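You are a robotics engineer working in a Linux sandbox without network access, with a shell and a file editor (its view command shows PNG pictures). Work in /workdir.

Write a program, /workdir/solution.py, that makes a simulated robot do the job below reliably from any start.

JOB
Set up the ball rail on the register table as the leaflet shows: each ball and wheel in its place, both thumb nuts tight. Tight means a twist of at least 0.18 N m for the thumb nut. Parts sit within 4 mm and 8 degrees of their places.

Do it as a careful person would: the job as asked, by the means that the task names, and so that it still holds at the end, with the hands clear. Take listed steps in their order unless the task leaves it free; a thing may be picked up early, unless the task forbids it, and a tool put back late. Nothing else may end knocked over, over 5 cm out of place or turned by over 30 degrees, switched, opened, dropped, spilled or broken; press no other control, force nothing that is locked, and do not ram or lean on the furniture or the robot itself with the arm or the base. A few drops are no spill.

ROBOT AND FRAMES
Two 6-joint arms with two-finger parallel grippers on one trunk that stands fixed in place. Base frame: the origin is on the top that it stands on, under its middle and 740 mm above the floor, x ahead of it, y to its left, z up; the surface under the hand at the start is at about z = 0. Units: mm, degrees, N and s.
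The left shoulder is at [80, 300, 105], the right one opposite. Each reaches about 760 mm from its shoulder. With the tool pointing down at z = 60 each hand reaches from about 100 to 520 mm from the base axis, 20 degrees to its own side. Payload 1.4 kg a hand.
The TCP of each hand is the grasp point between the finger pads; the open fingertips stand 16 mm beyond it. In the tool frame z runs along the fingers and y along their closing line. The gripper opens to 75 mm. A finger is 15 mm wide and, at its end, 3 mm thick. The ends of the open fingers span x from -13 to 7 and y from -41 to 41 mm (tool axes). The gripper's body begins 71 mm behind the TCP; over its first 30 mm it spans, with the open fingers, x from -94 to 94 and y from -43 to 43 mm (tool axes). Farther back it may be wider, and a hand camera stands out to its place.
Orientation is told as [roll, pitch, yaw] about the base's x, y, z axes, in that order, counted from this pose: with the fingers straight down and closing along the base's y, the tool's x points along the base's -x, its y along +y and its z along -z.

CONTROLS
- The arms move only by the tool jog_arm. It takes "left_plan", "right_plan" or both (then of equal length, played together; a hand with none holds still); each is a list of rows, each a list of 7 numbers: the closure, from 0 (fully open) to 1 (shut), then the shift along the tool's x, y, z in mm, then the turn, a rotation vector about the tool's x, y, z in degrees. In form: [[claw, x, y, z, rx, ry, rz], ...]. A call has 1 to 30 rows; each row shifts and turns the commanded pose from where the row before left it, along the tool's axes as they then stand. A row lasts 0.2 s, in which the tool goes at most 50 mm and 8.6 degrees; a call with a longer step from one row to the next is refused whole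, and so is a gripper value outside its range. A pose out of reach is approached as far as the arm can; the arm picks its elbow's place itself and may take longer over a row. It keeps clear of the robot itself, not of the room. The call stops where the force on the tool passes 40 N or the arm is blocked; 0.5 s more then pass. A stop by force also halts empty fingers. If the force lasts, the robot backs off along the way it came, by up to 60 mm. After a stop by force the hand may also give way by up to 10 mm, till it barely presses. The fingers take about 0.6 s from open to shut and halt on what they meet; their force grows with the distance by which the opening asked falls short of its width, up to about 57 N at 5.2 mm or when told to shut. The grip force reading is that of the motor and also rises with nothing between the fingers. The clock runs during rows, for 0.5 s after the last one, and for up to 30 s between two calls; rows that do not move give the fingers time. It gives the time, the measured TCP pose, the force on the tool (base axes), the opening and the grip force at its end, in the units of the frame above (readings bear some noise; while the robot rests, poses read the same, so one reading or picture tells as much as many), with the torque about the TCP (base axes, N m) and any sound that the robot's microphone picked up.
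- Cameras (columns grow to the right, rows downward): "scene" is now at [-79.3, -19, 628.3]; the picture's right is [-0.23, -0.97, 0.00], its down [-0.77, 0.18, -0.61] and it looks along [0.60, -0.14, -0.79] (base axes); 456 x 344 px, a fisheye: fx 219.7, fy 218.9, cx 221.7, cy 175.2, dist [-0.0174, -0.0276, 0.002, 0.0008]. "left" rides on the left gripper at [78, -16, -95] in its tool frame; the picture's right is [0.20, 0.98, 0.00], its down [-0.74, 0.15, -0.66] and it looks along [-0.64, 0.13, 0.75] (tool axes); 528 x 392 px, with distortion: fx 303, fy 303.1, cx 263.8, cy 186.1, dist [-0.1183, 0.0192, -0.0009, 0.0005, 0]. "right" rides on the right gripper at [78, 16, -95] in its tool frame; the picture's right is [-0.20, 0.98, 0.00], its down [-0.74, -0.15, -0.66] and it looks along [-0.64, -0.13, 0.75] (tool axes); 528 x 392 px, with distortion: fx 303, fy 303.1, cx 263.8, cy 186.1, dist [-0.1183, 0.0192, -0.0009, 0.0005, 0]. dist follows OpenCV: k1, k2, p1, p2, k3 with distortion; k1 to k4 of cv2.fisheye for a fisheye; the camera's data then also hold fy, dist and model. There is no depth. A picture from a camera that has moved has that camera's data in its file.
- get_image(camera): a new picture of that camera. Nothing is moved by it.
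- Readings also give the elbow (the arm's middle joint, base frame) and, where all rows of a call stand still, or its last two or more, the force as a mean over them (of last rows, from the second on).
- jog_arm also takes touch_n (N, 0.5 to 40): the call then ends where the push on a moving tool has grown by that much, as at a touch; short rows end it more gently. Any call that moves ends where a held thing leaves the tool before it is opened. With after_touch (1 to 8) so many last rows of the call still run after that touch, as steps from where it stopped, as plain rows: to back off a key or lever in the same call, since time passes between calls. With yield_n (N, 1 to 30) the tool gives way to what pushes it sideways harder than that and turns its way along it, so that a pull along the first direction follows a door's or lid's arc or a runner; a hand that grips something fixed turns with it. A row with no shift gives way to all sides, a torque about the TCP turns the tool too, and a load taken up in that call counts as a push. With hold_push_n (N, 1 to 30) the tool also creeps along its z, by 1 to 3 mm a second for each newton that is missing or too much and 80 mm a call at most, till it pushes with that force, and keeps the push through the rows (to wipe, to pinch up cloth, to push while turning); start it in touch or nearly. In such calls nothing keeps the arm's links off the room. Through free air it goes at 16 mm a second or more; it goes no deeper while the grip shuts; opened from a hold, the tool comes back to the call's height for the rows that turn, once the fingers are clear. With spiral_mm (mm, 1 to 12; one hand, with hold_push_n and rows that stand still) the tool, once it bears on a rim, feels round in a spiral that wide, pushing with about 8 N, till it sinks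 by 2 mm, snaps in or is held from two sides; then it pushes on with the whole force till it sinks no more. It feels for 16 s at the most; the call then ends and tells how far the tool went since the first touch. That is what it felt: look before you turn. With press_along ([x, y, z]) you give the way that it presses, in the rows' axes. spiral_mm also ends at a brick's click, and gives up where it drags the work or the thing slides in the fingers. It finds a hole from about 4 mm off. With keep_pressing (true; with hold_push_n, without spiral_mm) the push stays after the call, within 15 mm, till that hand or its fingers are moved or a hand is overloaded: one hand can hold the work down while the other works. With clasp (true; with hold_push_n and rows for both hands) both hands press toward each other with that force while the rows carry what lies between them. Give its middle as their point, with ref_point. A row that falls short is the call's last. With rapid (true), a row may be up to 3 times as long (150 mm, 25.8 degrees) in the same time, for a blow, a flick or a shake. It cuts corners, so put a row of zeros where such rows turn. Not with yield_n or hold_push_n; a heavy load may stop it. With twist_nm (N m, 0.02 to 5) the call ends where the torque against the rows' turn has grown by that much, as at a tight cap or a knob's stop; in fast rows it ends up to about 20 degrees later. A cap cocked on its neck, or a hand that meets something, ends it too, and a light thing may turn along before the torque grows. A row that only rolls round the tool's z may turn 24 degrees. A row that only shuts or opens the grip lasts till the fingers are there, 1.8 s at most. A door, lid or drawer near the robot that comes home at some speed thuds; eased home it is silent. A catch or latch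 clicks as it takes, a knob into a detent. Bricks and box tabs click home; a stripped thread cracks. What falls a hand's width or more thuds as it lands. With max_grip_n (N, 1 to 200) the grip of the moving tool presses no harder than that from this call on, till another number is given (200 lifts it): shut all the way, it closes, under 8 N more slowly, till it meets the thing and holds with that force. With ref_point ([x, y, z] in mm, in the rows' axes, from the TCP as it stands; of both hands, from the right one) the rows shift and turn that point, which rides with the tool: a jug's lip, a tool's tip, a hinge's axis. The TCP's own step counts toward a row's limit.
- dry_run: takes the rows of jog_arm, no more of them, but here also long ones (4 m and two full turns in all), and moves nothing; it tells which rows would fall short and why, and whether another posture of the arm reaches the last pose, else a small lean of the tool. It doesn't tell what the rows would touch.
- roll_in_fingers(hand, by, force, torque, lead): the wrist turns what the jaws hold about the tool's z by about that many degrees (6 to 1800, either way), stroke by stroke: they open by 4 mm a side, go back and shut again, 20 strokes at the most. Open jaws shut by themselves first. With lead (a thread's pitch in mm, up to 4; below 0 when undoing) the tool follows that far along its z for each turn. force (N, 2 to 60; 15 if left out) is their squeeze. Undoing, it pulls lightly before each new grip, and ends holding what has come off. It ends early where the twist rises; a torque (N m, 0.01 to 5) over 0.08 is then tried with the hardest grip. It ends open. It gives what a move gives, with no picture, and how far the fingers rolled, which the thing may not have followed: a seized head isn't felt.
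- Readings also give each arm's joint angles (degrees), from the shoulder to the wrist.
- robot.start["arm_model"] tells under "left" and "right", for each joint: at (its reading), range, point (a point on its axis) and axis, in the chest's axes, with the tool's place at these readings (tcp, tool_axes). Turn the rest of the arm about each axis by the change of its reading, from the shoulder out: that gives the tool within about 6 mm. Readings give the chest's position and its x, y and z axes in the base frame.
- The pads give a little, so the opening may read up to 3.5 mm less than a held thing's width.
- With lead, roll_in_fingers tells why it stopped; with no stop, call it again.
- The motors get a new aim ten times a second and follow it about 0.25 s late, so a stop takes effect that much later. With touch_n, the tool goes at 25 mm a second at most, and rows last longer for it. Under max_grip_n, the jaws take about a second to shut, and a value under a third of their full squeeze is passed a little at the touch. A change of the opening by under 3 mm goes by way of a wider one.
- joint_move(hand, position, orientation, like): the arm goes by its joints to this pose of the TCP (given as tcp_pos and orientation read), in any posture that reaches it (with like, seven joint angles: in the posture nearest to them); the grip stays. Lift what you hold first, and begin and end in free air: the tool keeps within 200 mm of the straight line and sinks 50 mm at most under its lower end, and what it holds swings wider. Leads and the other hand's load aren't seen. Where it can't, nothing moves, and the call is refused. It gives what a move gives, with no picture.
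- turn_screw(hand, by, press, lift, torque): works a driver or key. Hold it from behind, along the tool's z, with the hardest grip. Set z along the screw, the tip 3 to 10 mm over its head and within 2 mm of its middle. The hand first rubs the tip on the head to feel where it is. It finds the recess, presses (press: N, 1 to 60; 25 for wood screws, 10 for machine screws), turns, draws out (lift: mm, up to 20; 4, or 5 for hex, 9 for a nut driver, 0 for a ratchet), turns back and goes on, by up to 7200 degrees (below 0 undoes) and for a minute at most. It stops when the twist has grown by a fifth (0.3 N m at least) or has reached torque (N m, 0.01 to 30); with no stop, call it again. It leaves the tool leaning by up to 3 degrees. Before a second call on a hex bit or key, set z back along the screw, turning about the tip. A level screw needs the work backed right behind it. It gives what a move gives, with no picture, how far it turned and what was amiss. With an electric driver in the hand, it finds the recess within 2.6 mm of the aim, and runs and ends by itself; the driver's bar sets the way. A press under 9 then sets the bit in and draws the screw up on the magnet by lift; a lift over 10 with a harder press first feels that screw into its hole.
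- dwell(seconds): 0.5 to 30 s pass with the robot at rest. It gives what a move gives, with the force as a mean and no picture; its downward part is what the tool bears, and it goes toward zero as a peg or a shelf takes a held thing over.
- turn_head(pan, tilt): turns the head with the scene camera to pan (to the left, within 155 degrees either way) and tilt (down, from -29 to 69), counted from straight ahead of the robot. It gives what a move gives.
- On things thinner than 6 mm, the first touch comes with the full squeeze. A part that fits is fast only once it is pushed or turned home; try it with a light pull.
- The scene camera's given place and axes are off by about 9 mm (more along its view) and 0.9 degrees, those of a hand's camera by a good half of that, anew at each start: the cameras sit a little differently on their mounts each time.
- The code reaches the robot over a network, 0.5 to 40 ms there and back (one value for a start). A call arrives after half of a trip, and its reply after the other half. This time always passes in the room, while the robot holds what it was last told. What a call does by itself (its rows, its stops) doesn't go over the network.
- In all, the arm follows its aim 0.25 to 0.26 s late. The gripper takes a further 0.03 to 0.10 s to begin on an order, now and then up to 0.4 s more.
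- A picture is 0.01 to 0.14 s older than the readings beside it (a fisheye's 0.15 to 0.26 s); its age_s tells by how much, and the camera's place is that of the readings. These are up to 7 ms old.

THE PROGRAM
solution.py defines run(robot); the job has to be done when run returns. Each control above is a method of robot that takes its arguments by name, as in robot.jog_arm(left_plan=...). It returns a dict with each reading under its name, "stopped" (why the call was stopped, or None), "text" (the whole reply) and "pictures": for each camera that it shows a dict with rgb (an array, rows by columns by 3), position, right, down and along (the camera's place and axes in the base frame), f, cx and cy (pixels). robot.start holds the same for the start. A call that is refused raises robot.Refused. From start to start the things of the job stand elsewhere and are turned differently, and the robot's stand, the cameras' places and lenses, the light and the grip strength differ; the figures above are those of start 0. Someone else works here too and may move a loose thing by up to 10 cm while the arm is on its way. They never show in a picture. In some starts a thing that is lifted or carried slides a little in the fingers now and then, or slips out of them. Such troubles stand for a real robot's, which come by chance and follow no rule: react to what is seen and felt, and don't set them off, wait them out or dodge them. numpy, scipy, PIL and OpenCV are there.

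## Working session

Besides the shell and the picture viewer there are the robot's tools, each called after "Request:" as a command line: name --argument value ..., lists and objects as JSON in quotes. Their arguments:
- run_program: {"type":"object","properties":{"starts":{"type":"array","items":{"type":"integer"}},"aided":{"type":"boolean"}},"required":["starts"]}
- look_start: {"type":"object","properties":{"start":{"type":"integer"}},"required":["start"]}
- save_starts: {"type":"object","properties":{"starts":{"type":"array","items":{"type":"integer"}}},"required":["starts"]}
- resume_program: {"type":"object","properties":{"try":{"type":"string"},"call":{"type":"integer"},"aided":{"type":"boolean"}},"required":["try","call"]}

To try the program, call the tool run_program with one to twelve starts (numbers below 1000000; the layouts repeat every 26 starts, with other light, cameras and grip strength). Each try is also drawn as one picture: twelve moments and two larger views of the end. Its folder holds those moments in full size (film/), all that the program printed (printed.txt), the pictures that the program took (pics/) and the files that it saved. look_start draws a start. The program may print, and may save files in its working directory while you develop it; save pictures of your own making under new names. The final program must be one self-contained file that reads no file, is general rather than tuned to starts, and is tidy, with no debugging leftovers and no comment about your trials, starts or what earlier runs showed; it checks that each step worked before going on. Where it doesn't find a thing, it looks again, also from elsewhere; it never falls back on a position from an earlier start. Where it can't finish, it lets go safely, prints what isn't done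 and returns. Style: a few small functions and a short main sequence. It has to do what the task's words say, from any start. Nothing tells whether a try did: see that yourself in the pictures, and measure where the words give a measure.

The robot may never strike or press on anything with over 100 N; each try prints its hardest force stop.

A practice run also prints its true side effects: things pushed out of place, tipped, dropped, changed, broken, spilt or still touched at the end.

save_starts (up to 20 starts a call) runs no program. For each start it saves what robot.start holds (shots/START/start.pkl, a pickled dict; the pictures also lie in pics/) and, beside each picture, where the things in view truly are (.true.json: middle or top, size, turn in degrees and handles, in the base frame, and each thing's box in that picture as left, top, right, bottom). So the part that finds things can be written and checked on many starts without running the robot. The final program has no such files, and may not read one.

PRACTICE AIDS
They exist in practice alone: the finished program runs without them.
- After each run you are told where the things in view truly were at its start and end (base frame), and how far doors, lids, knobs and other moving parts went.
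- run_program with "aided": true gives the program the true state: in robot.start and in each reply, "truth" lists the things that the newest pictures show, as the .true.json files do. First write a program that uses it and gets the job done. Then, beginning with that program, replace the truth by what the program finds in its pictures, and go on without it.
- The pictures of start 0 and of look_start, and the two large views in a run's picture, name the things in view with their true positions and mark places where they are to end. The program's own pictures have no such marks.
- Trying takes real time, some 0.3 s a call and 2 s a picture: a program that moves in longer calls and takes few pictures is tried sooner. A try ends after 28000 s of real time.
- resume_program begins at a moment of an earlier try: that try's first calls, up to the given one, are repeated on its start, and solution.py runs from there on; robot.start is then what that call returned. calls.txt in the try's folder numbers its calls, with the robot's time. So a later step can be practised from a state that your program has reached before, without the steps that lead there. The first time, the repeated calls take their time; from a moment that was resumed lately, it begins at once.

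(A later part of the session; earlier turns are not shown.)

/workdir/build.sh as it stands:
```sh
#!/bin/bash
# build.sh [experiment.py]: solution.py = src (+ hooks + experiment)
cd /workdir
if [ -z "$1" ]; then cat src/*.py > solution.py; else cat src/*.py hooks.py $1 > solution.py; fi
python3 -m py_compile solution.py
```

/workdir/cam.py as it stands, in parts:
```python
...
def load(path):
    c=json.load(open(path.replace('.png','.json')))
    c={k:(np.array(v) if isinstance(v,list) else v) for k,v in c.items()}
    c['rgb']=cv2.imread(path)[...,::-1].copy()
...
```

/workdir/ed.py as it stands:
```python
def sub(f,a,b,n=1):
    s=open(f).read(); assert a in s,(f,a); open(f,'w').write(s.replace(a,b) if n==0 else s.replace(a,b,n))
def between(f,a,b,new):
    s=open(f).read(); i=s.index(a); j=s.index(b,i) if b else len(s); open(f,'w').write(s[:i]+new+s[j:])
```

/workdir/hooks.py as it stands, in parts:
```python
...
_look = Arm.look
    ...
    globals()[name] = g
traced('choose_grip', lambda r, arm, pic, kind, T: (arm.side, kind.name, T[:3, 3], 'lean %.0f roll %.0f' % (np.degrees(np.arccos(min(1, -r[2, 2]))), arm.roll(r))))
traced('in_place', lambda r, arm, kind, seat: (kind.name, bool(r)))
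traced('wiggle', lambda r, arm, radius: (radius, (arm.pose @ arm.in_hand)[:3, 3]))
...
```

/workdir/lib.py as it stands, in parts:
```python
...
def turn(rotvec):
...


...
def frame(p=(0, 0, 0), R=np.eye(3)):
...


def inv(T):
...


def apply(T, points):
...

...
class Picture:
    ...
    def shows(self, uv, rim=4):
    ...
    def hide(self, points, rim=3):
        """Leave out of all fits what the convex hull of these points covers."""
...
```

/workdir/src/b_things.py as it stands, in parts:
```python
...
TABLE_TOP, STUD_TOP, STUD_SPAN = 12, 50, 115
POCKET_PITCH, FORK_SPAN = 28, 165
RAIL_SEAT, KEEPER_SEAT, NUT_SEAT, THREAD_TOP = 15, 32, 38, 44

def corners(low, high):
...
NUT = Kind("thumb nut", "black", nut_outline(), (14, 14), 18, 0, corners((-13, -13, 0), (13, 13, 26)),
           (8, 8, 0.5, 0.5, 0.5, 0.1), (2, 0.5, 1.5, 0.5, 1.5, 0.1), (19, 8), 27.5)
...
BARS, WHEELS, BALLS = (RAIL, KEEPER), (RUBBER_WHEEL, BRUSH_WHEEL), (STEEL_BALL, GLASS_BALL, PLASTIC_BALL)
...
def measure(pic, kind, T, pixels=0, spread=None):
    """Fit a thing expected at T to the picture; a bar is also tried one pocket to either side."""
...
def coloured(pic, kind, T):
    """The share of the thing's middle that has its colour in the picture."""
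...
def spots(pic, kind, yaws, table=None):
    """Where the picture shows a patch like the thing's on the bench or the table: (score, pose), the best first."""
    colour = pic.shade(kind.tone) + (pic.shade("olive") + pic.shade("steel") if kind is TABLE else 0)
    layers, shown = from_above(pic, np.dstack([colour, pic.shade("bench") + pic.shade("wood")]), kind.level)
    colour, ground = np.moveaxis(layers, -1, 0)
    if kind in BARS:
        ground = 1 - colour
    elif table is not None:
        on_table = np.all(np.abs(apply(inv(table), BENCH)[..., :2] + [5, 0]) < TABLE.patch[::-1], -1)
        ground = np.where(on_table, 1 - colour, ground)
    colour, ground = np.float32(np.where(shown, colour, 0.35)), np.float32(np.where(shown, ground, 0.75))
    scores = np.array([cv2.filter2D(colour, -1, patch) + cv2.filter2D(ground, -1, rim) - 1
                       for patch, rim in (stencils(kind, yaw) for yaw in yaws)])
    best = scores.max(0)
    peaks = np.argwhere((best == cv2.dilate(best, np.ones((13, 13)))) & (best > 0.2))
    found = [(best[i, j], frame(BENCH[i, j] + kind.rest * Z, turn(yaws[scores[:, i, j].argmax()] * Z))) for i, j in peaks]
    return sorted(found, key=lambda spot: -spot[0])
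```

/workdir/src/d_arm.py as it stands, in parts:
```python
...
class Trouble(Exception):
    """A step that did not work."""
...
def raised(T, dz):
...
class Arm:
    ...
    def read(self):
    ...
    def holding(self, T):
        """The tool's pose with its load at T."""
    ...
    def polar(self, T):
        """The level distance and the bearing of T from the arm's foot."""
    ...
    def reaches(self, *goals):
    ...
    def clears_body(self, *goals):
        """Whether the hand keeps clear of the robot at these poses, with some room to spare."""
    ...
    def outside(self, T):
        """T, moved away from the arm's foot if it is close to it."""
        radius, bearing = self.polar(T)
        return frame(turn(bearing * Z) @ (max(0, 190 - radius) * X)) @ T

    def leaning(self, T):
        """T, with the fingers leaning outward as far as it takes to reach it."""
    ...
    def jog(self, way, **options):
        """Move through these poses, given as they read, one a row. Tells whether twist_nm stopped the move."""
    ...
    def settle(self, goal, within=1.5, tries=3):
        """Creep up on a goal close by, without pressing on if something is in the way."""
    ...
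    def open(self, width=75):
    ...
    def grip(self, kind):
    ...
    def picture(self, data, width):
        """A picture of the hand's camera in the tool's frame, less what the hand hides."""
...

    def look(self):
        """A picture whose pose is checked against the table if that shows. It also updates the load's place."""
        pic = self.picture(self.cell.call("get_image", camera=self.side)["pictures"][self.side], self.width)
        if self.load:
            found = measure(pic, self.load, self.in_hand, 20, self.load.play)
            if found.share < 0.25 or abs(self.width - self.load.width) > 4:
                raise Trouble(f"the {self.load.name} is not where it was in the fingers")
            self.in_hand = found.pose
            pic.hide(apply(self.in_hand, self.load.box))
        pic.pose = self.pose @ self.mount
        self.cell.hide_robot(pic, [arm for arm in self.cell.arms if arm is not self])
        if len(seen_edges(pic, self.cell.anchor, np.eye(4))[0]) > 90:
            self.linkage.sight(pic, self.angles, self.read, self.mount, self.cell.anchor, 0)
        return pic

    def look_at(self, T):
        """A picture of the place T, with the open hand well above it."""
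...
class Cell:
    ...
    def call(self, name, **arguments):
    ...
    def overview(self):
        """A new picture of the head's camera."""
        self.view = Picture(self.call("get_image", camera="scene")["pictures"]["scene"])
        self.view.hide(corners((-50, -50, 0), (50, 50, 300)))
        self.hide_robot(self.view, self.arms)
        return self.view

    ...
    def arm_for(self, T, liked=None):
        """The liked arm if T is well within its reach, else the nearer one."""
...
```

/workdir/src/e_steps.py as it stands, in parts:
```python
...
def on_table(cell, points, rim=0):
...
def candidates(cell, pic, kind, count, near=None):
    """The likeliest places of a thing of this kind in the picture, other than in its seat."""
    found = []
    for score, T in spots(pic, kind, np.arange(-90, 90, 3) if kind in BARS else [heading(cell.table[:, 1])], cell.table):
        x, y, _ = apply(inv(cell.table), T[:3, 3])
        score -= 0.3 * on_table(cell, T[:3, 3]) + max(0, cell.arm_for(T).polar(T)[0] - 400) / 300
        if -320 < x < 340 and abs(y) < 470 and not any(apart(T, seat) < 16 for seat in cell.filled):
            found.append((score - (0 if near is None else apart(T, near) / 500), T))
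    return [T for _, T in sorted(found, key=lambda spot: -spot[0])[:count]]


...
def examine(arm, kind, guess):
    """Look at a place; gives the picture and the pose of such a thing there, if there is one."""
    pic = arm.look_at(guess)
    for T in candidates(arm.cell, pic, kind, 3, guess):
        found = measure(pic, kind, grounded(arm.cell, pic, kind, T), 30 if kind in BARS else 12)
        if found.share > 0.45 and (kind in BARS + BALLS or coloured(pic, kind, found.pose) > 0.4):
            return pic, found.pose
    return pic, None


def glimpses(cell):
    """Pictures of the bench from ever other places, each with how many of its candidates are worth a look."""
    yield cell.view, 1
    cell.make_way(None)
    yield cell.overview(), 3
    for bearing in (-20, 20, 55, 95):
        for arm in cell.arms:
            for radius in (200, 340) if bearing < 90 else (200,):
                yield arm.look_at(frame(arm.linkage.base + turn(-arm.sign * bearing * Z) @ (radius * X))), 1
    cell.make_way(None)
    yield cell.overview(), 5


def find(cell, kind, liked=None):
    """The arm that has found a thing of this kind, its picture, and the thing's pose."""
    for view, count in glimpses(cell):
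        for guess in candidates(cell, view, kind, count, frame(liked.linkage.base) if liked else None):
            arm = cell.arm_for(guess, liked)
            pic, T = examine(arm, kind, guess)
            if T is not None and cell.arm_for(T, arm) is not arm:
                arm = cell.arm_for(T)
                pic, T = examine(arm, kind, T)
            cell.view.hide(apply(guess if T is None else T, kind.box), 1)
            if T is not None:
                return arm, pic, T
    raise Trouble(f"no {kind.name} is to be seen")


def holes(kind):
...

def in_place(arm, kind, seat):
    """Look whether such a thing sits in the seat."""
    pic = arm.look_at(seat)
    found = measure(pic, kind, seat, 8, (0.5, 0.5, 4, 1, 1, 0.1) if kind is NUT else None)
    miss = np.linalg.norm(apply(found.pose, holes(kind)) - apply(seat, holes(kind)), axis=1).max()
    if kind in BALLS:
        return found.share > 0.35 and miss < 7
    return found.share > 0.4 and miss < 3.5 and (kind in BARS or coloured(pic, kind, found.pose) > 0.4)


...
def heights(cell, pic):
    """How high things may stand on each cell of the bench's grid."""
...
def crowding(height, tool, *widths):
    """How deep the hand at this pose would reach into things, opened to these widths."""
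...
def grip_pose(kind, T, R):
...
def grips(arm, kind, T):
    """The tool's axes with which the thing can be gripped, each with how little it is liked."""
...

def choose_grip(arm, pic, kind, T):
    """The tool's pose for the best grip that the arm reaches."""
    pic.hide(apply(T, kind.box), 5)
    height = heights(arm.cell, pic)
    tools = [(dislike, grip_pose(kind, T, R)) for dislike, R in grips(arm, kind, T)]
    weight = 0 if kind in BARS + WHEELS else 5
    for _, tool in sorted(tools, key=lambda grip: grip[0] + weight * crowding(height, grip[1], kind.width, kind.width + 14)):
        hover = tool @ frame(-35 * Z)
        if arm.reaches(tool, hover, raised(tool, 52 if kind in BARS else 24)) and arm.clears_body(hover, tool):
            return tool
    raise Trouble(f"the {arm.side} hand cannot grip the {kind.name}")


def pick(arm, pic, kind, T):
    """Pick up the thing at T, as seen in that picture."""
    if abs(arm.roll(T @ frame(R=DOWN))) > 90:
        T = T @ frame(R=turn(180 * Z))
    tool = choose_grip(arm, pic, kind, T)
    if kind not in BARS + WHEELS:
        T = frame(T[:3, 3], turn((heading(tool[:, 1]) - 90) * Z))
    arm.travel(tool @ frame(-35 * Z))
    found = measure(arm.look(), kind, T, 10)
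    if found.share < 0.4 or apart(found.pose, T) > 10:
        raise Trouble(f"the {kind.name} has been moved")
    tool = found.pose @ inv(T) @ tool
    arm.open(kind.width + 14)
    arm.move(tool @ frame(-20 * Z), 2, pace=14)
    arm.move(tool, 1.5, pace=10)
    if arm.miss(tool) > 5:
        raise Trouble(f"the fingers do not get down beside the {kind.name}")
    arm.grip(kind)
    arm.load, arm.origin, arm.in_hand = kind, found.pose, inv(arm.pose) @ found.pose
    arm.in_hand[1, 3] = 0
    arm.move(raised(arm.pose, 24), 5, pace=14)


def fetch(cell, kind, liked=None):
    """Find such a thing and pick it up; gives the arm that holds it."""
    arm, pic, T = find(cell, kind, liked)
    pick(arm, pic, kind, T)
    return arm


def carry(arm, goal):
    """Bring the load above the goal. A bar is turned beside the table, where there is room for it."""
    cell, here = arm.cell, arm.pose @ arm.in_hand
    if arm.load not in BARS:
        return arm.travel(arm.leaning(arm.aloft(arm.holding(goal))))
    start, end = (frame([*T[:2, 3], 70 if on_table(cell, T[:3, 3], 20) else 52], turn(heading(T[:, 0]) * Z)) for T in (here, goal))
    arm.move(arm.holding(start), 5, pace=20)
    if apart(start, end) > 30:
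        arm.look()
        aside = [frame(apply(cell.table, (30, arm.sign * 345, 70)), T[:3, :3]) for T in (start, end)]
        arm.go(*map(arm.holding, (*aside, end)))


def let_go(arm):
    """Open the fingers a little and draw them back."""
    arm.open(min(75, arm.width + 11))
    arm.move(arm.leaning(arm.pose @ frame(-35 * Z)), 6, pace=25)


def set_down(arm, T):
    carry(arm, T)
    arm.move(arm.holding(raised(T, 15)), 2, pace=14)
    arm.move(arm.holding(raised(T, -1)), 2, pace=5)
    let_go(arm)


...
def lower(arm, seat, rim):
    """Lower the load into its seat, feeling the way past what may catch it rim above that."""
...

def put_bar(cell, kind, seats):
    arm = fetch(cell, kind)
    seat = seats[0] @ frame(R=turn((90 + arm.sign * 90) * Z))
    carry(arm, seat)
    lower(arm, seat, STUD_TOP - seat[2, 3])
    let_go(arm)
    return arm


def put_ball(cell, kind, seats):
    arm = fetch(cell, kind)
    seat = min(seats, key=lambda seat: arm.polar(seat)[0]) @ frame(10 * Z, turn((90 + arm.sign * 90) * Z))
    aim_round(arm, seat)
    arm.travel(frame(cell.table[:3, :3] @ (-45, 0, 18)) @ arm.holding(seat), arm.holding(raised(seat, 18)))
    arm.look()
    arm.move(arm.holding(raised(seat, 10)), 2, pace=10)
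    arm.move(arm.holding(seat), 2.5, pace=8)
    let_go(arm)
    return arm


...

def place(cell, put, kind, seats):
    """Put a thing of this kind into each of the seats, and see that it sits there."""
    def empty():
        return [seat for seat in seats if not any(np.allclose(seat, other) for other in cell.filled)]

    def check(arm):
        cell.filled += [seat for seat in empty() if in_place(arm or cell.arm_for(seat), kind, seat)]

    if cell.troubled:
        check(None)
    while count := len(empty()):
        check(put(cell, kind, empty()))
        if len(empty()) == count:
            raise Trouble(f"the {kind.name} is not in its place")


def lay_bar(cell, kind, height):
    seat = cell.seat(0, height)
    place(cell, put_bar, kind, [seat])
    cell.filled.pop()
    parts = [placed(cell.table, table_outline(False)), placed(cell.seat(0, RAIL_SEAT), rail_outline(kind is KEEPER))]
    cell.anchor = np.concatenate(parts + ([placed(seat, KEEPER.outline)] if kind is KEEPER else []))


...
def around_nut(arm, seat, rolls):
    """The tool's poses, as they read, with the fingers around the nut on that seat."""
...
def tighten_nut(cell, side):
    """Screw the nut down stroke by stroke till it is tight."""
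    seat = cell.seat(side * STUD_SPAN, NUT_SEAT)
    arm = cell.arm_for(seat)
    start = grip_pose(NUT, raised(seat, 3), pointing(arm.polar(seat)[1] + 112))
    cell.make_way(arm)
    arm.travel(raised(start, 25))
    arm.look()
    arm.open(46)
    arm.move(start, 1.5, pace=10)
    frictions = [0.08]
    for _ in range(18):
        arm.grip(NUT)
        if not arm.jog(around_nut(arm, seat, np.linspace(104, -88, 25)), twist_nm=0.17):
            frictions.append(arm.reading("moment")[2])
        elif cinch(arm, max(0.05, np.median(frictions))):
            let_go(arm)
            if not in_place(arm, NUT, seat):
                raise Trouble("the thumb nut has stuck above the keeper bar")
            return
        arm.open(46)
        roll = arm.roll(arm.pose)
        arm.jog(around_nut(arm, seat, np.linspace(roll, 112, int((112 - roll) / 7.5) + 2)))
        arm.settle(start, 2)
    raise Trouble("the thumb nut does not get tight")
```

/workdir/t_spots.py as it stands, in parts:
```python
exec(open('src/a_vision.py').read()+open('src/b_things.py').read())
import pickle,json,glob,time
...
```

```bash
cd /workdir; cp -r src src_bak2; cat > e1.py <<'E'
from ed import *
sub('src/b_things.py','& (best > 0.2))','& (best > 0.26))')
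sub('src/d_arm.py','''        self.view.hide(corners((-50, -50, 0), (50, 50, 300)))\n''','')
sub('src/d_arm.py','''    def look(self):
        """A picture whose pose is checked against the table if that shows. It also updates the load's place."""
        pic = self.picture(self.cell.call("get_image", camera=self.side)["pictures"][self.side], self.width)
        if self.load:
            found = measure(pic, self.load, self.in_hand, 20, self.load.play)
            if found.share < 0.25 or abs(self.width - self.load.width) > 4:
                raise Trouble(f"the {self.load.name} is not where it was in the fingers")
            self.in_hand = found.pose
            pic.hide(apply(self.in_hand, self.load.box))
''','''    def look(self, at_load=True):
        """A picture whose pose is checked against the table if that shows. It also updates the load's place."""
        pic = self.picture(self.cell.call("get_image", camera=self.side)["pictures"][self.side], self.width)
        if self.load and at_load:
            found = measure(pic, self.load, self.in_hand, 20, self.load.play)
            if found.share < 0.25 or abs(self.width - self.load.width) > 4:
                raise Trouble(f"the {self.load.name} is not where it was in the fingers")
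            self.in_hand = found.pose
        if self.load:
            pic.hide(apply(self.in_hand, self.load.box))
''')
sub('src/d_arm.py','''        radius, bearing = self.polar(T)
        yaw = bearing - self.sign * (90 if radius < 170 else 0)
''','''        radius, bearing = self.polar(T)
        bearing = np.clip(bearing, -85, 85)
        yaw = bearing - self.sign * (90 if radius < 170 else 0)
''')
f='src/e_steps.py'
sub(f,'''        score -= 0.3 * on_table(cell, T[:3, 3]) + max(0, cell.arm_for(T).polar(T)[0] - 400) / 300
''','''        score = min(score, 0.7) + np.clip(y, 0, 250) / 2500
        score -= 0.3 * on_table(cell, T[:3, 3]) + max(0, cell.arm_for(T).polar(T)[0] - 400) / 300
''')
sub(f,'''"""The likeliest places of a thing of this kind in the picture, other than in its seat."""''','''"""The likeliest places of such a thing in the picture, other than in its seat; of like ones, the left first."""''')
sub(f,'candidates(cell, view, kind, count, frame(liked.linkage.base) if liked else None)','candidates(cell, view, kind, count)')
sub(f,'''            cell.view.hide(apply(guess if T is None else T, kind.box), 1)
''','''            view.hide(apply(guess, kind.box), 1)
''')
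sub(f,'''        if found.share > 0.45 and (kind''','''        if found.share > (0.55 if kind in WHEELS else 0.45) and (kind''')
sub(f,'for bearing in (-20, 20, 55, 95):','for bearing in (-20, 20, 55, 85):')
sub(f,'if bearing < 90 else','if bearing < 80 else')
between(f,'def choose_grip','def pick','''def choose_grip(arm, pic, kind, T, goals):
    """The tool's pose for the best grip that the arm reaches, and with which it brings the thing to the goals."""
    pic.hide(apply(T, kind.box), 5)
    height = heights(arm.cell, pic)
    tools = [(dislike, grip_pose(kind, T, R)) for dislike, R in grips(arm, kind, T)]
    weight = 0 if kind in BARS + WHEELS else 5
    for _, tool in sorted(tools, key=lambda grip: grip[0] + weight * crowding(height, grip[1], kind.width, kind.width + 14)):
        hover, later = tool @ frame(-35 * Z), [goal @ inv(T) @ tool for goal in goals]
        if arm.reaches(tool, hover, raised(tool, 52 if kind in BARS else 24), *later) and arm.clears_body(hover, tool):
            return tool
    raise Trouble(f"the {arm.side} hand cannot grip the {kind.name}")


''')
sub(f,'def pick(arm, pic, kind, T):','def pick(arm, pic, kind, T, goals=()):')
sub(f,'choose_grip(arm, pic, kind, T)\n    if kind not','choose_grip(arm, pic, kind, T, goals)\n    if kind not')
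between(f,'def fetch','def carry','''def fetch(cell, kind):
    """Find such a thing and pick it up; gives the arm that holds it."""
    arm, pic, T = find(cell, kind)
    pick(arm, pic, kind, T)
    return arm


''')
sub(f,'''def set_down(arm, T):
    carry(arm, T)
''','''def set_down(arm, T):
    carry(arm, T)
    arm.look()
''')
sub(f,'''        arm.look()
        arm.settle(arm.holding(over)''','''        arm.look(at_load=arm.load not in WHEELS)
        arm.settle(arm.holding(over)''')
between(f,'def put_bar','def put_ball','''def inward(arm, seat):
    """The seat, turned end for end if need be, so that the hand that reaches it looks toward the other arm."""
    return seat @ frame(R=turn((90 + arm.sign * 90) * Z))


def put_bar(cell, kind, seats):
    arm, pic, T = find(cell, kind)
    seat = inward(arm, seats[0])
    pick(arm, pic, kind, T, [raised(seat, BAR_PASS + 5 - seat[2, 3])])
    carry(arm, seat)
    lower(arm, seat, STUD_TOP - seat[2, 3])
    let_go(arm)
    return arm, seat


''')
sub(f,'''    seat = min(seats, key=lambda seat: arm.polar(seat)[0]) @ frame(10 * Z, turn((90 + arm.sign * 90) * Z))
''','''    seat = raised(inward(arm, min(seats, key=lambda seat: arm.polar(seat)[0])), 10)
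''')
sub(f,'''    seat = seats[0] @ frame(R=turn((90 + arm.sign * 90) * Z))
    aim_round''','''    seat = inward(arm, seats[0])
    aim_round''')
s=open(f).read()
i=s.index('def put_ball'); j=s.index('def place')
s=s[:i]+s[i:j].replace('    let_go(arm)\n    return arm\n','    let_go(arm)\n    return arm, seat\n')+s[j:]
open(f,'w').write(s)
sub(f,'70 if on_table(cell, T[:3, 3], 20) else 52','BAR_PASS if on_table(cell, T[:3, 3], 20) else 52')
sub(f,'arm.sign * 345, 70))','arm.sign * 345, BAR_PASS))')
sub('src/b_things.py','POCKET_PITCH, FORK_SPAN = 28, 165\n','POCKET_PITCH, FORK_SPAN, BAR_PASS = 28, 165, 70\n')
between(f,'def in_place','\n\n# ----','''def in_place(pic, kind, seat):
    """Whether the picture shows such a thing in the seat."""
    found = measure(pic, kind, seat, 8, (0.5, 0.5, 4, 1, 1, 0.1) if kind is NUT else None)
    miss = np.linalg.norm(apply(found.pose, holes(kind)) - apply(seat, holes(kind)), axis=1).max()
    if kind in BALLS:
        return found.share > 0.35 and miss < 7
    return found.share > 0.4 and miss < 3.5 and (kind in BARS or coloured(pic, kind, found.pose) > 0.4)
''')
between(f,'def place','def lay_bar','''def place(cell, put, kind, seats):
    """Put a thing of this kind into each of the seats, and see that it sits there."""
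    def empty():
        return [seat for seat in seats if not any(np.allclose(seat, other) for other in cell.filled)]

    def check(arm, spot):
        pic = arm.look_at(spot)
        cell.filled += [seat for seat in empty() if in_place(pic, kind, seat)]

    for seat in empty() if cell.troubled else ():
        check(cell.arm_for(seat), seat)
    while count := len(empty()):
        check(*put(cell, kind, empty()))
        if len(empty()) == count:
            raise Trouble(f"the {kind.name} is not in its place")


''')
sub(f,'if not in_place(arm, NUT, seat):','if not in_place(arm.look_at(seat), NUT, seat):')
sub(f,'''        arm.jog(around_nut(arm, seat, np.linspace(roll, 112, int((112 - roll) / 7.5) + 2)))
''','''        arm.jog(around_nut(arm, seat, np.linspace(roll, 112, int((112 - roll) / 20) + 2)), rapid=True)
''')
sub('hooks.py','''def look(self):
    try:
        pic = None; pic = _look(self); return pic''','''def look(self, *a, **k):
    try:
        pic = None; pic = _look(self, *a, **k); return pic''')
sub('hooks.py',"lambda r, arm, pic, kind, T: (arm.side","lambda r, arm, pic, kind, T, goals: (arm.side")
sub('hooks.py',"lambda r, arm, kind, seat: (kind.name","lambda r, pic, kind, seat: (kind.name")
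E
python3 e1.py && ./build.sh x0.py; diff <(cat src_bak2/*.py) <(cat src/*.py) | head -150
```

```text
304c304
< POCKET_PITCH, FORK_SPAN = 28, 165
---
> POCKET_PITCH, FORK_SPAN, BAR_PASS = 28, 165, 70
498c498
<     peaks = np.argwhere((best == cv2.dilate(best, np.ones((13, 13)))) & (best > 0.2))
---
>     peaks = np.argwhere((best == cv2.dilate(best, np.ones((13, 13)))) & (best > 0.26))
769c769
<     def look(self):
---
>     def look(self, at_load=True):
772c772
<         if self.load:
---
>         if self.load and at_load:
776a777
>         if self.load:
786a788
>         bearing = np.clip(bearing, -85, 85)
841d842
<         self.view.hide(corners((-50, -50, 0), (50, 50, 300)))
867c868
<     """The likeliest places of a thing of this kind in the picture, other than in its seat."""
---
>     """The likeliest places of such a thing in the picture, other than in its seat; of like ones, the left first."""
870a872
>         score = min(score, 0.7) + np.clip(y, 0, 250) / 2500
895c897
<         if found.share > 0.45 and (kind in BARS + BALLS or coloured(pic, kind, found.pose) > 0.4):
---
>         if found.share > (0.55 if kind in WHEELS else 0.45) and (kind in BARS + BALLS or coloured(pic, kind, found.pose) > 0.4):
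905c907
<     for bearing in (-20, 20, 55, 95):
---
>     for bearing in (-20, 20, 55, 85):
907c909
<             for radius in (200, 340) if bearing < 90 else (200,):
---
>             for radius in (200, 340) if bearing < 80 else (200,):
916c918
<         for guess in candidates(cell, view, kind, count, frame(liked.linkage.base) if liked else None):
---
>         for guess in candidates(cell, view, kind, count):
922c924
<             cell.view.hide(apply(guess if T is None else T, kind.box), 1)
---
>             view.hide(apply(guess, kind.box), 1)
932,934c934,935
< def in_place(arm, kind, seat):
<     """Look whether such a thing sits in the seat."""
<     pic = arm.look_at(seat)
---
> def in_place(pic, kind, seat):
>     """Whether the picture shows such a thing in the seat."""
981,982c982,983
< def choose_grip(arm, pic, kind, T):
<     """The tool's pose for the best grip that the arm reaches."""
---
> def choose_grip(arm, pic, kind, T, goals):
>     """The tool's pose for the best grip that the arm reaches, and with which it brings the thing to the goals."""
988,989c989,990
<         hover = tool @ frame(-35 * Z)
<         if arm.reaches(tool, hover, raised(tool, 52 if kind in BARS else 24)) and arm.clears_body(hover, tool):
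---
>         hover, later = tool @ frame(-35 * Z), [goal @ inv(T) @ tool for goal in goals]
>         if arm.reaches(tool, hover, raised(tool, 52 if kind in BARS else 24), *later) and arm.clears_body(hover, tool):
994c995
< def pick(arm, pic, kind, T):
---
> def pick(arm, pic, kind, T, goals=()):
998c999
<     tool = choose_grip(arm, pic, kind, T)
---
>     tool = choose_grip(arm, pic, kind, T, goals)
1017c1018
< def fetch(cell, kind, liked=None):
---
> def fetch(cell, kind):
1019c1020
<     arm, pic, T = find(cell, kind, liked)
---
>     arm, pic, T = find(cell, kind)
1029c1030
<     start, end = (frame([*T[:2, 3], 70 if on_table(cell, T[:3, 3], 20) else 52], turn(heading(T[:, 0]) * Z)) for T in (here, goal))
---
>     start, end = (frame([*T[:2, 3], BAR_PASS if on_table(cell, T[:3, 3], 20) else 52], turn(heading(T[:, 0]) * Z)) for T in (here, goal))
1033c1034
<         aside = [frame(apply(cell.table, (30, arm.sign * 345, 70)), T[:3, :3]) for T in (start, end)]
---
>         aside = [frame(apply(cell.table, (30, arm.sign * 345, BAR_PASS)), T[:3, :3]) for T in (start, end)]
1044a1046
>     arm.look()
1066c1068
<         arm.look()
---
>         arm.look(at_load=arm.load not in WHEELS)
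1113a1116,1120
> def inward(arm, seat):
>     """The seat, turned end for end if need be, so that the hand that reaches it looks toward the other arm."""
>     return seat @ frame(R=turn((90 + arm.sign * 90) * Z))
> 
> 
1115,1116c1122,1124
<     arm = fetch(cell, kind)
<     seat = seats[0] @ frame(R=turn((90 + arm.sign * 90) * Z))
---
>     arm, pic, T = find(cell, kind)
>     seat = inward(arm, seats[0])
>     pick(arm, pic, kind, T, [raised(seat, BAR_PASS + 5 - seat[2, 3])])
1120c1128
<     return arm
---
>     return arm, seat
1125c1133
<     seat = min(seats, key=lambda seat: arm.polar(seat)[0]) @ frame(10 * Z, turn((90 + arm.sign * 90) * Z))
---
>     seat = raised(inward(arm, min(seats, key=lambda seat: arm.polar(seat)[0])), 10)
1132c1140
<     return arm
---
>     return arm, seat
1150c1158
<     return arm
---
>     return arm, seat
1155c1163
<     seat = seats[0] @ frame(R=turn((90 + arm.sign * 90) * Z))
---
>     seat = inward(arm, seats[0])
1162c1170
<     return arm
---
>     return arm, seat
1170,1171c1178,1180
<     def check(arm):
<         cell.filled += [seat for seat in empty() if in_place(arm or cell.arm_for(seat), kind, seat)]
---
>     def check(arm, spot):
>         pic = arm.look_at(spot)
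>         cell.filled += [seat for seat in empty() if in_place(pic, kind, seat)]
1173,1174c1182,1183
<     if cell.troubled:
<         check(None)
---
>     for seat in empty() if cell.troubled else ():
>         check(cell.arm_for(seat), seat)
1176c1185
<         check(put(cell, kind, empty()))
---
```

Request:
run_program --starts '[3,5,7,11]'

```text
start 3: the program ran to its end; ended at 1014 s after 658 calls; force stops 0; side effects: none; picture: runs/024_start3/film.png
truly, at the start (base frame, mm): ball rail middle [233.0, -379.0, 13.0], turned 0.0 degrees; keeper bar middle [263.0, 287.0, 3.0], turned 6.0 degrees; rubber wheel middle [353.0, -241.0, 22.0], turned -90.0 degrees; brush wheel middle [353.0, -161.0, 22.0], turned -90.0 degrees; thumb nut middle [351.0, 176.0, 13.0], turned 178.0 degrees; thumb nut middle [358.0, 119.0, 13.0], turned -148.0 degrees; orange ink can middle [595.0, 285.0, 46.0], turned -80.0 degrees; colour strip middle [220.0, 375.0, 14.0], turned 0.0 degrees; post nut middle [345.0, 485.0, 12.0], turned -180.0 degrees; green ink can middle [585.0, 420.0, 46.0], turned -87.0 degrees; colour strip middle [220.0, 450.0, 14.0], turned 0.0 degrees; leaflet middle [520.0, -62.0, 133.0], turned -84.0 degrees; colour strip middle [220.0, 525.0, 14.0], turned 0.0 degrees; front cover middle [220.0, 600.0, 14.0], turned 0.0 degrees
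truly, at the end (base frame, mm): ball rail middle [254.0, -41.0, 28.0], turned 90.0 degrees; keeper bar middle [255.0, -40.0, 35.0], turned -90.0 degrees; steel ball middle [254.0, 43.0, 23.0], turned -95.0 degrees; rubber wheel middle [254.0, 125.0, 34.0], turned -90.0 degrees; brush wheel middle [254.0, -207.0, 34.0], turned -90.0 degrees; thumb nut middle [255.0, 75.0, 51.0], turned 109.0 degrees; thumb nut middle [255.0, -155.0, 51.0], turned 86.0 degrees; colour strip middle [220.0, 375.0, 14.0], turned 0.0 degrees; colour strip middle [220.0, 450.0, 14.0], turned 0.0 degrees; post nut middle [345.0, 485.0, 12.0], turned -180.0 degrees; post nut middle [345.0, 550.0, 12.0], turned -180.0 degrees; front cover middle [220.0, 600.0, 14.0], turned 0.0 degrees; green ink can middle [585.0, 420.0, 46.0], turned -87.0 degrees; orange ink can middle [595.0, 285.0, 46.0], turned -80.0 degrees; leaflet middle [527.0, -62.0, 133.0], turned -86.0 degrees
  0.17  0.47 -0.16  0.22 -0.2 ]
   [594] ! stopped in row 23 (right hand): the torque grew by the amount asked; the commanded pose is now the measured one
   [601] cinch (True, np.float64(0.07), array([-0.1 ,  0.15,  0.53]))
   [605] fit sight n=2160 share 0.48 step [-0.2   0.32 -0.09  0.01  0.05  0.22]
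   [605] fit in_place_black n=154 share 0.79 step [0.01 0.22 0.09 0.08 0.36 0.  ]
   [605] in_place ('thumb nut', True)
#### checkpoint 10 call 605 t=950.8 real=1449
   [607] fit sight n=2160 share 0.54 step [ 0.24 -0.47 -0.31 -0.07  0.06 -0.05]
   [607] fit examine_black n=74 share 0.93 step [ 1.21 -0.55  0.15  0.37 -0.    0.13]
   [608] choose_grip ('right', 'rubber wheel', array([ 342.55, -242.79,   22.15]), 'lean 0 roll 79')
   [610] fit sight n=2160 share 0.55 step [0.17 0.   0.28 0.12 0.12 0.19]
   [610] fit pick_black n=74 share 0.86 step [-0.04 -0.14  0.29  1.57 -0.    1.41]
   [617] fit look_black n=74 share 0.94 step [-0.17 -0.3   0.51  0.12  0.    0.07]
   [617] fit sight n=2160 share 0.66 step [-1.11  1.24 -0.29  0.22 -0.07 -0.1 ]
   [622] fit sight n=2160 share 0.53 step [-0.3   0.94  0.86 -0.11  0.21  0.18]
   [628] lower [-1.4  -0.03  2.26 -0.14  0.13  0.11]
   [632] fit sight n=2160 share 0.63 step [ 0.03  0.21  0.4   0.05 -0.04 -0.02]
   [632] fit in_place_black n=74 share 0.77 step [-0.18  0.73 -0.01 -0.24  0.    1.03]
   [632] in_place ('rubber wheel', True)
#### checkpoint 11 call 632 t=982.6 real=1497
   [634] fit sight n=2160 share 0.45 step [ 0.23  0.67  0.21  0.07  0.14 -0.13]
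   [634] fit examine_orange n=74 share 0.91 step [ 0.53  1.97  0.59 -0.48  0.    0.4 ]
   [635] choose_grip ('right', 'brush wheel', array([ 342.03, -163.47,   22.59]), 'lean 0 roll 65')
   [637] fit sight n=2160 share 0.44 step [ 0.24  0.1   0.47 -0.01  0.18 -0.16]
   [637] fit pick_orange n=74 share 0.79 step [ 0.59 -0.54 -0.06  0.81 -0.    0.96]
   [644] fit look_orange n=74 share 0.73 step [-0.7  -0.12  0.7   0.04  0.    0.06]
   [644] fit sight n=2160 share 0.64 step [ 0.02  0.41  0.17  0.01 -0.06 -0.01]
   [648] fit sight n=2160 share 0.57 step [ 0.07  0.21  0.38  0.08  0.04 -0.07]
   [650] lower [-1.62  0.27  1.08 -0.11  0.08  0.19]
   [655] fit sight n=2160 share 0.53 step [ 0.15  0.12 -0.02 -0.05 -0.01  0.03]
   [655] fit in_place_orange n=74 share 0.74 step [-1.4   1.34  0.55  0.06  0.    0.53]
   [655] in_place ('brush wheel', True)
#### checkpoint 12 call 655 t=1009.9 real=1537
#### checkpoint 13 call 658 t=1014.1 real=1541
The ball rail is set up.

start 5: the program ran to its end; ended at 758 s after 455 calls; force stops 0; side effects: none; picture: runs/024_start5/film.png
truly, at the start (base frame, mm): ball rail middle [307.0, -414.0, 13.0], turned 16.0 degrees; keeper bar middle [278.0, 234.0, 3.0], turned 4.0 degrees; rubber wheel middle [403.0, -291.0, 22.0], turned -90.0 degrees; brush wheel middle [403.0, -211.0, 22.0], turned -90.0 degrees; thumb nut middle [393.0, 124.0, 13.0], turned 170.0 degrees; thumb nut middle [401.0, 24.0, 13.0], turned 163.0 degrees; colour strip middle [270.0, 325.0, 14.0], turned 0.0 degrees; post nut middle [395.0, 435.0, 12.0], turned -180.0 degrees; colour strip middle [270.0, 400.0, 14.0], turned 0.0 degrees; post nut middle [395.0, 500.0, 12.0], turned -180.0 degrees; colour strip middle [270.0, 475.0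, 14.0], turned 0.0 degrees; green ink can middle [635.0, 370.0, 46.0], turned -87.0 degrees; orange ink can middle [645.0, 235.0, 46.0], turned -80.0 degrees; leaflet middle [573.0, -85.0, 133.0], turned -83.0 degrees; front cover middle [270.0, 550.0, 14.0], turned 0.0 degrees; back cover middle [380.0, 700.0, 31.0], turned -90.0 degrees
truly, at the end (base frame, mm): ball rail middle [304.0, -90.0, 28.0], turned 90.0 degrees; keeper bar middle [305.0, -89.0, 35.0], turned -90.0 degrees; steel ball middle [305.0, -34.0, 23.0], turned 6.0 degrees; steel ball middle [305.0, -5.0, 23.0], turned -118.0 degrees; glass ball middle [305.0, -61.0, 23.0], turned -123.0 degrees; rubber wheel middle [305.0, 75.0, 34.0], turned 90.0 degrees; brush wheel middle [305.0, -255.0, 34.0], turned -90.0 degrees; thumb nut middle [305.0, 25.0, 51.0], turned 107.0 degrees; thumb nut middle [305.0, -205.0, 51.0], turned 169.0 degrees; colour strip middle [270.0, 400.0, 14.0], turned 0.0 degrees; colour strip middle [270.0, 325.0, 14.0], turned 0.0 degrees; colour strip middle [270.0, 475.0, 14.0], turned 0.0 degrees; green ink can middle [635.0, 370.0, 46.0], turned -87.0 degrees; orange ink can middle [645.0, 235.0, 46.0], turned -80.0 degrees; leaflet middle [573.0, -85.0, 133.0], turned -83.0 degrees; leaflet middle [604.0, 700.0, 133.0], turned -90.0 degrees
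oint 9 call 340 t=534.0 real=833
   [342] fit sight n=2160 share 0.56 step [ 0.55 -0.15  0.26 -0.14  0.13 -0.09]
   [391] ! stopped in row 23 (right hand): the torque grew by the amount asked; the commanded pose is now the measured one
   [396] cinch (True, 0.05, array([-0.02, -0.06,  0.54]))
   [400] fit sight n=2160 share 0.64 step [ 0.09  0.67 -0.22  0.06  0.07  0.28]
   [400] fit in_place_black n=154 share 0.78 step [-0.27  0.05  0.11  0.37 -0.07 -0.  ]
   [400] in_place ('thumb nut', True)
#### checkpoint 10 call 400 t=688.7 real=1066
   [402] fit examine_black n=74 share 0.94 step [ 0.58 -0.25 -0.3   0.79 -0.    0.23]
   [403] choose_grip ('right', 'rubber wheel', array([ 392.25, -299.42,   21.7 ]), 'lean 1 roll -90')
   [405] fit sight n=2160 share 0.63 step [ 1.14  0.08 -0.48 -0.17  0.12 -0.12]
   [405] fit pick_black n=74 share 0.73 step [-2.73  0.62  0.24  2.83 -0.    0.86]
   [415] fit look_black n=74 share 0.97 step [ 0.32 -0.39  1.13  0.06 -0.    0.14]
   [415] fit sight n=2160 share 0.68 step [-0.98  0.26 -0.05 -0.02 -0.13  0.21]
   [420] fit sight n=2160 share 0.59 step [ 0.6  -0.06  0.48 -0.06 -0.03 -0.02]
   [424] lower [-0.18  0.19  1.88 -0.2  -0.37 -0.06]
   [428] fit sight n=2160 share 0.67 step [ 0.75  0.08  0.18  0.08 -0.06 -0.15]
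   [428] fit in_place_black n=74 share 0.78 step [-0.32 -0.86  0.07 -0.15  0.    1.02]
   [428] in_place ('rubber wheel', True)
#### checkpoint 11 call 428 t=724.3 real=1121
   [430] fit sight n=2160 share 0.60 step [ 0.03 -0.43  0.22 -0.04  0.08 -0.05]
   [430] fit examine_orange n=74 share 0.87 step [ 0.39  1.88  0.3  -0.3  -0.   -0.35]
   [431] choose_grip ('right', 'brush wheel', array([ 392.12, -219.61,   22.3 ]), 'lean 0 roll 76')
   [433] fit sight n=2160 share 0.52 step [ 0.69  0.08  0.04  0.03  0.15 -0.  ]
   [433] fit pick_orange n=74 share 0.72 step [ 0.03 -0.67  0.09  1.72 -0.    1.72]
   [441] fit look_orange n=74 share 0.63 step [-1.01 -0.17  0.32 -0.   -0.    0.08]
   [441] fit sight n=2160 share 0.64 step [ 0.09 -0.43 -0.04 -0.1  -0.08 -0.13]
   [445] fit sight n=2160 share 0.63 step [ 0.45 -0.31 -0.04 -0.02 -0.07 -0.07]
   [447] lower [-0.01 -0.5   1.48 -0.43 -0.09 -0.03]
   [452] fit sight n=2160 share 0.60 step [-0.01 -0.05  0.28  0.04  0.05 -0.01]
   [452] fit in_place_orange n=74 share 0.81 step [-0.59  0.12  0.57 -0.14  0.   -0.15]
   [452] in_place ('brush wheel', True)
#### checkpoint 12 call 452 t=753.7 real=1165
#### checkpoint 13 call 455 t=757.5 real=1169
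The ball rail is set up.

start 7: the program ran to its end; ended at 773 s after 474 calls; force stops 0; side effects: none; picture: runs/024_start7/film.png
truly, at the start (base frame, mm): ball rail middle [417.0, -328.0, 13.0], turned -9.0 degrees; keeper bar middle [285.0, 240.0, 15.0], turned 0.0 degrees; steel ball middle [147.0, -186.0, 16.0], turned -90.0 degrees; steel ball middle [147.0, 125.0, 16.0], turned -90.0 degrees; glass ball middle [147.0, 167.0, 16.0], turned -90.0 degrees; glass ball middle [147.0, -270.0, 16.0], turned -90.0 degrees; plastic ball middle [147.0, -144.0, 16.0], turned -90.0 degrees; plastic ball middle [147.0, 83.0, 16.0], turned -90.0 degrees; plastic ball middle [147.0, -228.0, 16.0], turned -90.0 degrees; rubber wheel middle [353.0, -241.0, 22.0], turned -90.0 degrees; brush wheel middle [353.0, -161.0, 22.0], turned -90.0 degrees; thumb nut middle [345.0, 166.0, 13.0], turned 155.0 degrees; thumb nut middle [368.0, 69.0, 13.0], turned -161.0 degrees; orange ink can middle [595.0, 285.0, 46.0], turned -80.0 degrees; colour strip middle [220.0, 375.0, 14.0], turned 0.0 degrees; post nut middle [345.0, 485.0, 12.0], turned -180.0 degrees
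truly, at the end (base frame, mm): ball rail middle [255.0, -40.0, 28.0], turned 90.0 degrees; keeper bar middle [254.0, -40.0, 35.0], turned -90.0 degrees; steel ball middle [255.0, 17.0, 23.0], turned -18.0 degrees; steel ball middle [253.0, 45.0, 23.0], turned -111.0 degrees; glass ball middle [255.0, -11.0, 23.0], turned -144.0 degrees; glass ball middle [254.0, -40.0, 23.0], turned 10.0 degrees; plastic ball middle [256.0, -97.0, 23.0], turned -102.0 degrees; plastic ball middle [255.0, -67.0, 23.0], turned -116.0 degrees; rubber wheel middle [254.0, 125.0, 34.0], turned -90.0 degrees; brush wheel middle [255.0, -205.0, 34.0], turned -90.0 degrees; thumb nut middle [255.0, 75.0, 51.0], turned 94.0 degrees; thumb nut middle [255.0, -155.0, 51.0], turned 87.0 degrees; colour strip middle [220.0, 375.0, 14.0], turned 0.0 degrees; colour strip middle [220.0, 450.0, 14.0], turned 0.0 degrees; colour strip middle [220.0, 525.0, 14.0], turned 0.0 degrees; green ink can middle [585.0, 420.0, 46.0], turned -87.0 degrees
 row 22 (right hand): the torque grew by the amount asked; the commanded pose is now the measured one
   [405] cinch (True, np.float64(0.06), array([-0.11,  0.27,  0.52]))
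   [409] fit sight n=2160 share 0.53 step [-0.19  0.31 -0.08 -0.   -0.02  0.19]
   [409] fit in_place_black n=154 share 0.74 step [-0.38  0.03  0.62  0.41 -0.04 -0.  ]
   [409] in_place ('thumb nut', True)
#### checkpoint 10 call 409 t=693.9 real=1093
   [411] fit examine_black n=74 share 0.89 step [ 1.03 -1.43 -0.46  0.61 -0.   -0.03]
   [412] choose_grip ('right', 'rubber wheel', array([ 367.43, -232.97,   21.54]), 'lean 1 roll 78')
   [414] fit sight n=2160 share 0.48 step [ 0.92  0.6   0.42  0.04  0.15 -0.17]
   [414] fit pick_black n=74 share 0.76 step [ 0.3   0.78  0.19  1.77 -0.    2.05]
   [421] fit look_black n=74 share 0.87 step [ 0.58 -0.52 -7.7   0.13  0.    0.14]
   [421] fit sight n=2160 share 0.66 step [-1.61  2.09 -0.22  0.17 -0.04  0.  ]
   [425] fit sight n=2160 share 0.51 step [ 0.64  0.11  0.78  0.07 -0.08 -0.03]
   [430] wiggle (2.5, array([268.84, 137.62,  46.88]))
   [433] fit sight n=2160 share 0.51 step [-0.48 -1.69 -0.42 -0.13 -0.05  0.06]
   [436] lower [-3.17  0.87  1.82 -0.23 -0.01 -0.08]
   [441] fit sight n=2160 share 0.60 step [ 0.07  0.28  0.25  0.06 -0.12 -0.04]
   [441] fit in_place_black n=74 share 0.73 step [-0.12  0.22  0.15  0.39 -0.    1.32]
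   [441] in_place ('rubber wheel', True)
#### checkpoint 11 call 441 t=734.1 real=1165
   [443] fit sight n=2160 share 0.67 step [-0.05 -0.23  0.56  0.01 -0.16  0.01]
   [443] fit examine_orange n=74 share 0.85 step [0.63 1.98 0.16 0.48 0.   0.  ]
   [444] choose_grip ('right', 'brush wheel', array([ 366.02, -153.37,   22.16]), 'lean 0 roll 64')
   [446] fit sight n=2160 share 0.41 step [0.14 0.55 0.26 0.14 0.1  0.1 ]
   [446] fit pick_orange n=74 share 0.76 step [-0.03 -0.6  -0.09  1.47 -0.    1.6 ]
   [454] fit look_orange n=74 share 0.66 step [-1.44 -0.31  0.83  0.07  0.    0.11]
   [454] fit sight n=2160 share 0.65 step [-0.39  0.42  0.04 -0.01  0.04  0.16]
   [459] fit sight n=2160 share 0.62 step [ 0.21  0.04  0.18  0.   -0.03 -0.  ]
   [463] lower [-0.14  0.6   2.13 -0.25 -0.09  0.07]
   [468] fit sight n=2160 share 0.56 step [ 0.16 -0.51  0.09 -0.08  0.01 -0.18]
   [468] fit in_place_orange n=74 share 0.69 step [-0.63  0.56  0.42  0.73  0.   -0.25]
   [468] in_place ('brush wheel', True)
#### checkpoint 12 call 468 t=764.7 real=1214
#### checkpoint 13 call 474 t=772.5 real=1222
The ball rail is set up.

start 11: the program ran to its end; ended at 784 s after 485 calls; force stops 0; side effects: none; picture: runs/024_start11/film.png
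truly, at the start (base frame, mm): ball rail middle [501.0, -330.0, 13.0], turned -8.0 degrees; keeper bar middle [335.0, 240.0, 15.0], turned 0.0 degrees; rubber wheel middle [403.0, -241.0, 22.0], turned -90.0 degrees; brush wheel middle [403.0, -161.0, 22.0], turned -90.0 degrees; thumb nut middle [443.0, 185.0, 13.0], turned 175.0 degrees; thumb nut middle [400.0, 80.0, 13.0], turned 173.0 degrees; colour strip middle [270.0, 375.0, 14.0], turned 0.0 degrees; post nut middle [395.0, 485.0, 12.0], turned -180.0 degrees; colour strip middle [270.0, 450.0, 14.0], turned 0.0 degrees; orange ink can middle [645.0, 285.0, 46.0], turned -80.0 degrees; leaflet middle [542.0, -62.0, 133.0], turned -91.0 degrees; post nut middle [395.0, 550.0, 12.0], turned -180.0 degrees; green ink can middle [635.0, 420.0, 46.0], turned -87.0 degrees; colour strip middle [270.0, 525.0, 14.0], turned 0.0 degrees; front cover middle [270.0, 600.0, 14.0], turned 0.0 degrees
truly, at the end (base frame, mm): ball rail middle [305.0, -39.0, 28.0], turned 90.0 degrees; keeper bar middle [306.0, -40.0, 35.0], turned -90.0 degrees; rubber wheel middle [306.0, 126.0, 34.0], turned -90.0 degrees; brush wheel middle [306.0, -205.0, 34.0], turned -90.0 degrees; thumb nut middle [305.0, -155.0, 51.0], turned 91.0 degrees; thumb nut middle [305.0, 75.0, 51.0], turned 176.0 degrees; colour strip middle [270.0, 375.0, 14.0], turned 0.0 degrees; colour strip middle [270.0, 450.0, 14.0], turned 0.0 degrees; post nut middle [395.0, 485.0, 12.0], turned -180.0 degrees; colour strip middle [270.0, 525.0, 14.0], turned 0.0 degrees; post nut middle [395.0, 550.0, 12.0], turned -180.0 degrees; front cover middle [270.0, 600.0, 14.0], turned 0.0 degrees; green ink can middle [635.0, 420.0, 46.0], turned -87.0 degrees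; orange ink can middle [645.0, 285.0, 46.0], turned -80.0 degrees; leaflet middle [593.0, -65.0, 133.0], turned -86.0 degrees
5] cinch (True, np.float64(0.07), array([-0.21, -0.13,  0.47]))
   [419] fit sight n=2160 share 0.57 step [ 0.31  0.37 -0.18  0.01  0.11  0.19]
   [419] fit in_place_black n=154 share 0.71 step [-0.19  0.41 -0.29  0.28  0.    0.  ]
   [419] in_place ('thumb nut', True)
#### checkpoint 10 call 419 t=709.5 real=1110
   [421] fit examine_black n=74 share 0.93 step [-0.31 -0.2  -0.15  0.85 -0.    0.5 ]
   [422] choose_grip ('right', 'rubber wheel', array([ 394.2 , -250.31,   21.85]), 'lean 1 roll 82')
   [424] fit sight n=2160 share 0.64 step [0.02 0.61 0.49 0.08 0.06 0.02]
   [424] fit pick_black n=74 share 0.76 step [ 0.08 -0.26  0.01  1.41 -0.    1.31]
   [433] fit look_black n=74 share 0.96 step [-1.84 -0.49  0.54  0.01 -0.    0.21]
   [433] fit sight n=2160 share 0.71 step [0.06 1.19 1.52 0.14 0.17 0.06]
   [438] fit sight n=2160 share 0.64 step [ 0.29  0.18  0.65 -0.07  0.15  0.01]
   [441] lower [ 0.22  0.11  2.57 -0.31 -0.41 -0.02]
   [446] fit sight n=2160 share 0.68 step [-0.57 -0.02  0.68 -0.01 -0.02  0.46]
   [446] fit in_place_black n=74 share 0.66 step [ 0.76 -0.49  0.04 -0.14 -0.    0.75]
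   [446] in_place ('rubber wheel', True)
#### checkpoint 11 call 446 t=740.6 real=1158
   [449] fit examine_orange n=74 share 0.25 step [ 2.31 10.42 -0.36 -0.1  -0.   -0.02]
   [453] fit examine_orange n=74 share 0.29 step [ 2.01  8.71 -0.31 -0.08  0.   -0.04]
   [455] fit examine_orange n=74 share 0.00 step [0. 0. 0. 0. 0. 0.]
   [458] fit sight n=2160 share 0.51 step [ 0.29  0.74 -0.73  0.05  0.18  0.21]
   [458] fit examine_orange n=74 share 0.89 step [-0.75  4.02  0.53  0.18 -0.    0.15]
   [459] choose_grip ('right', 'brush wheel', array([ 393.98, -170.75,   22.53]), 'lean 0 roll 69')
   [461] fit sight n=2160 share 0.39 step [ 0.29 -0.81  0.05 -0.12  0.07 -0.21]
   [461] fit pick_orange n=74 share 0.86 step [ 0.49 -0.39  0.4   0.73 -0.    1.34]
   [469] fit look_orange n=74 share 0.63 step [-1.68 -0.21  0.46  0.04  0.    0.1 ]
   [469] fit sight n=2160 share 0.59 step [ 0.19  0.19  0.39  0.03  0.   -0.  ]
   [475] fit sight n=2160 share 0.58 step [ 0.29 -0.25  0.12 -0.01  0.04 -0.21]
   [477] lower [ 0.57 -0.36  1.27 -0.11 -0.07  0.1 ]
   [482] fit sight n=2160 share 0.54 step [ 0.13 -0.8  -0.08 -0.11  0.1  -0.35]
   [482] fit in_place_orange n=74 share 0.81 step [-0.08  0.37  0.73 -0.17 -0.   -0.11]
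   [482] in_place ('brush wheel', True)
#### checkpoint 12 call 482 t=780.4 real=1218
#### checkpoint 13 call 485 t=784.4 real=1222
The ball rail is set up.
```

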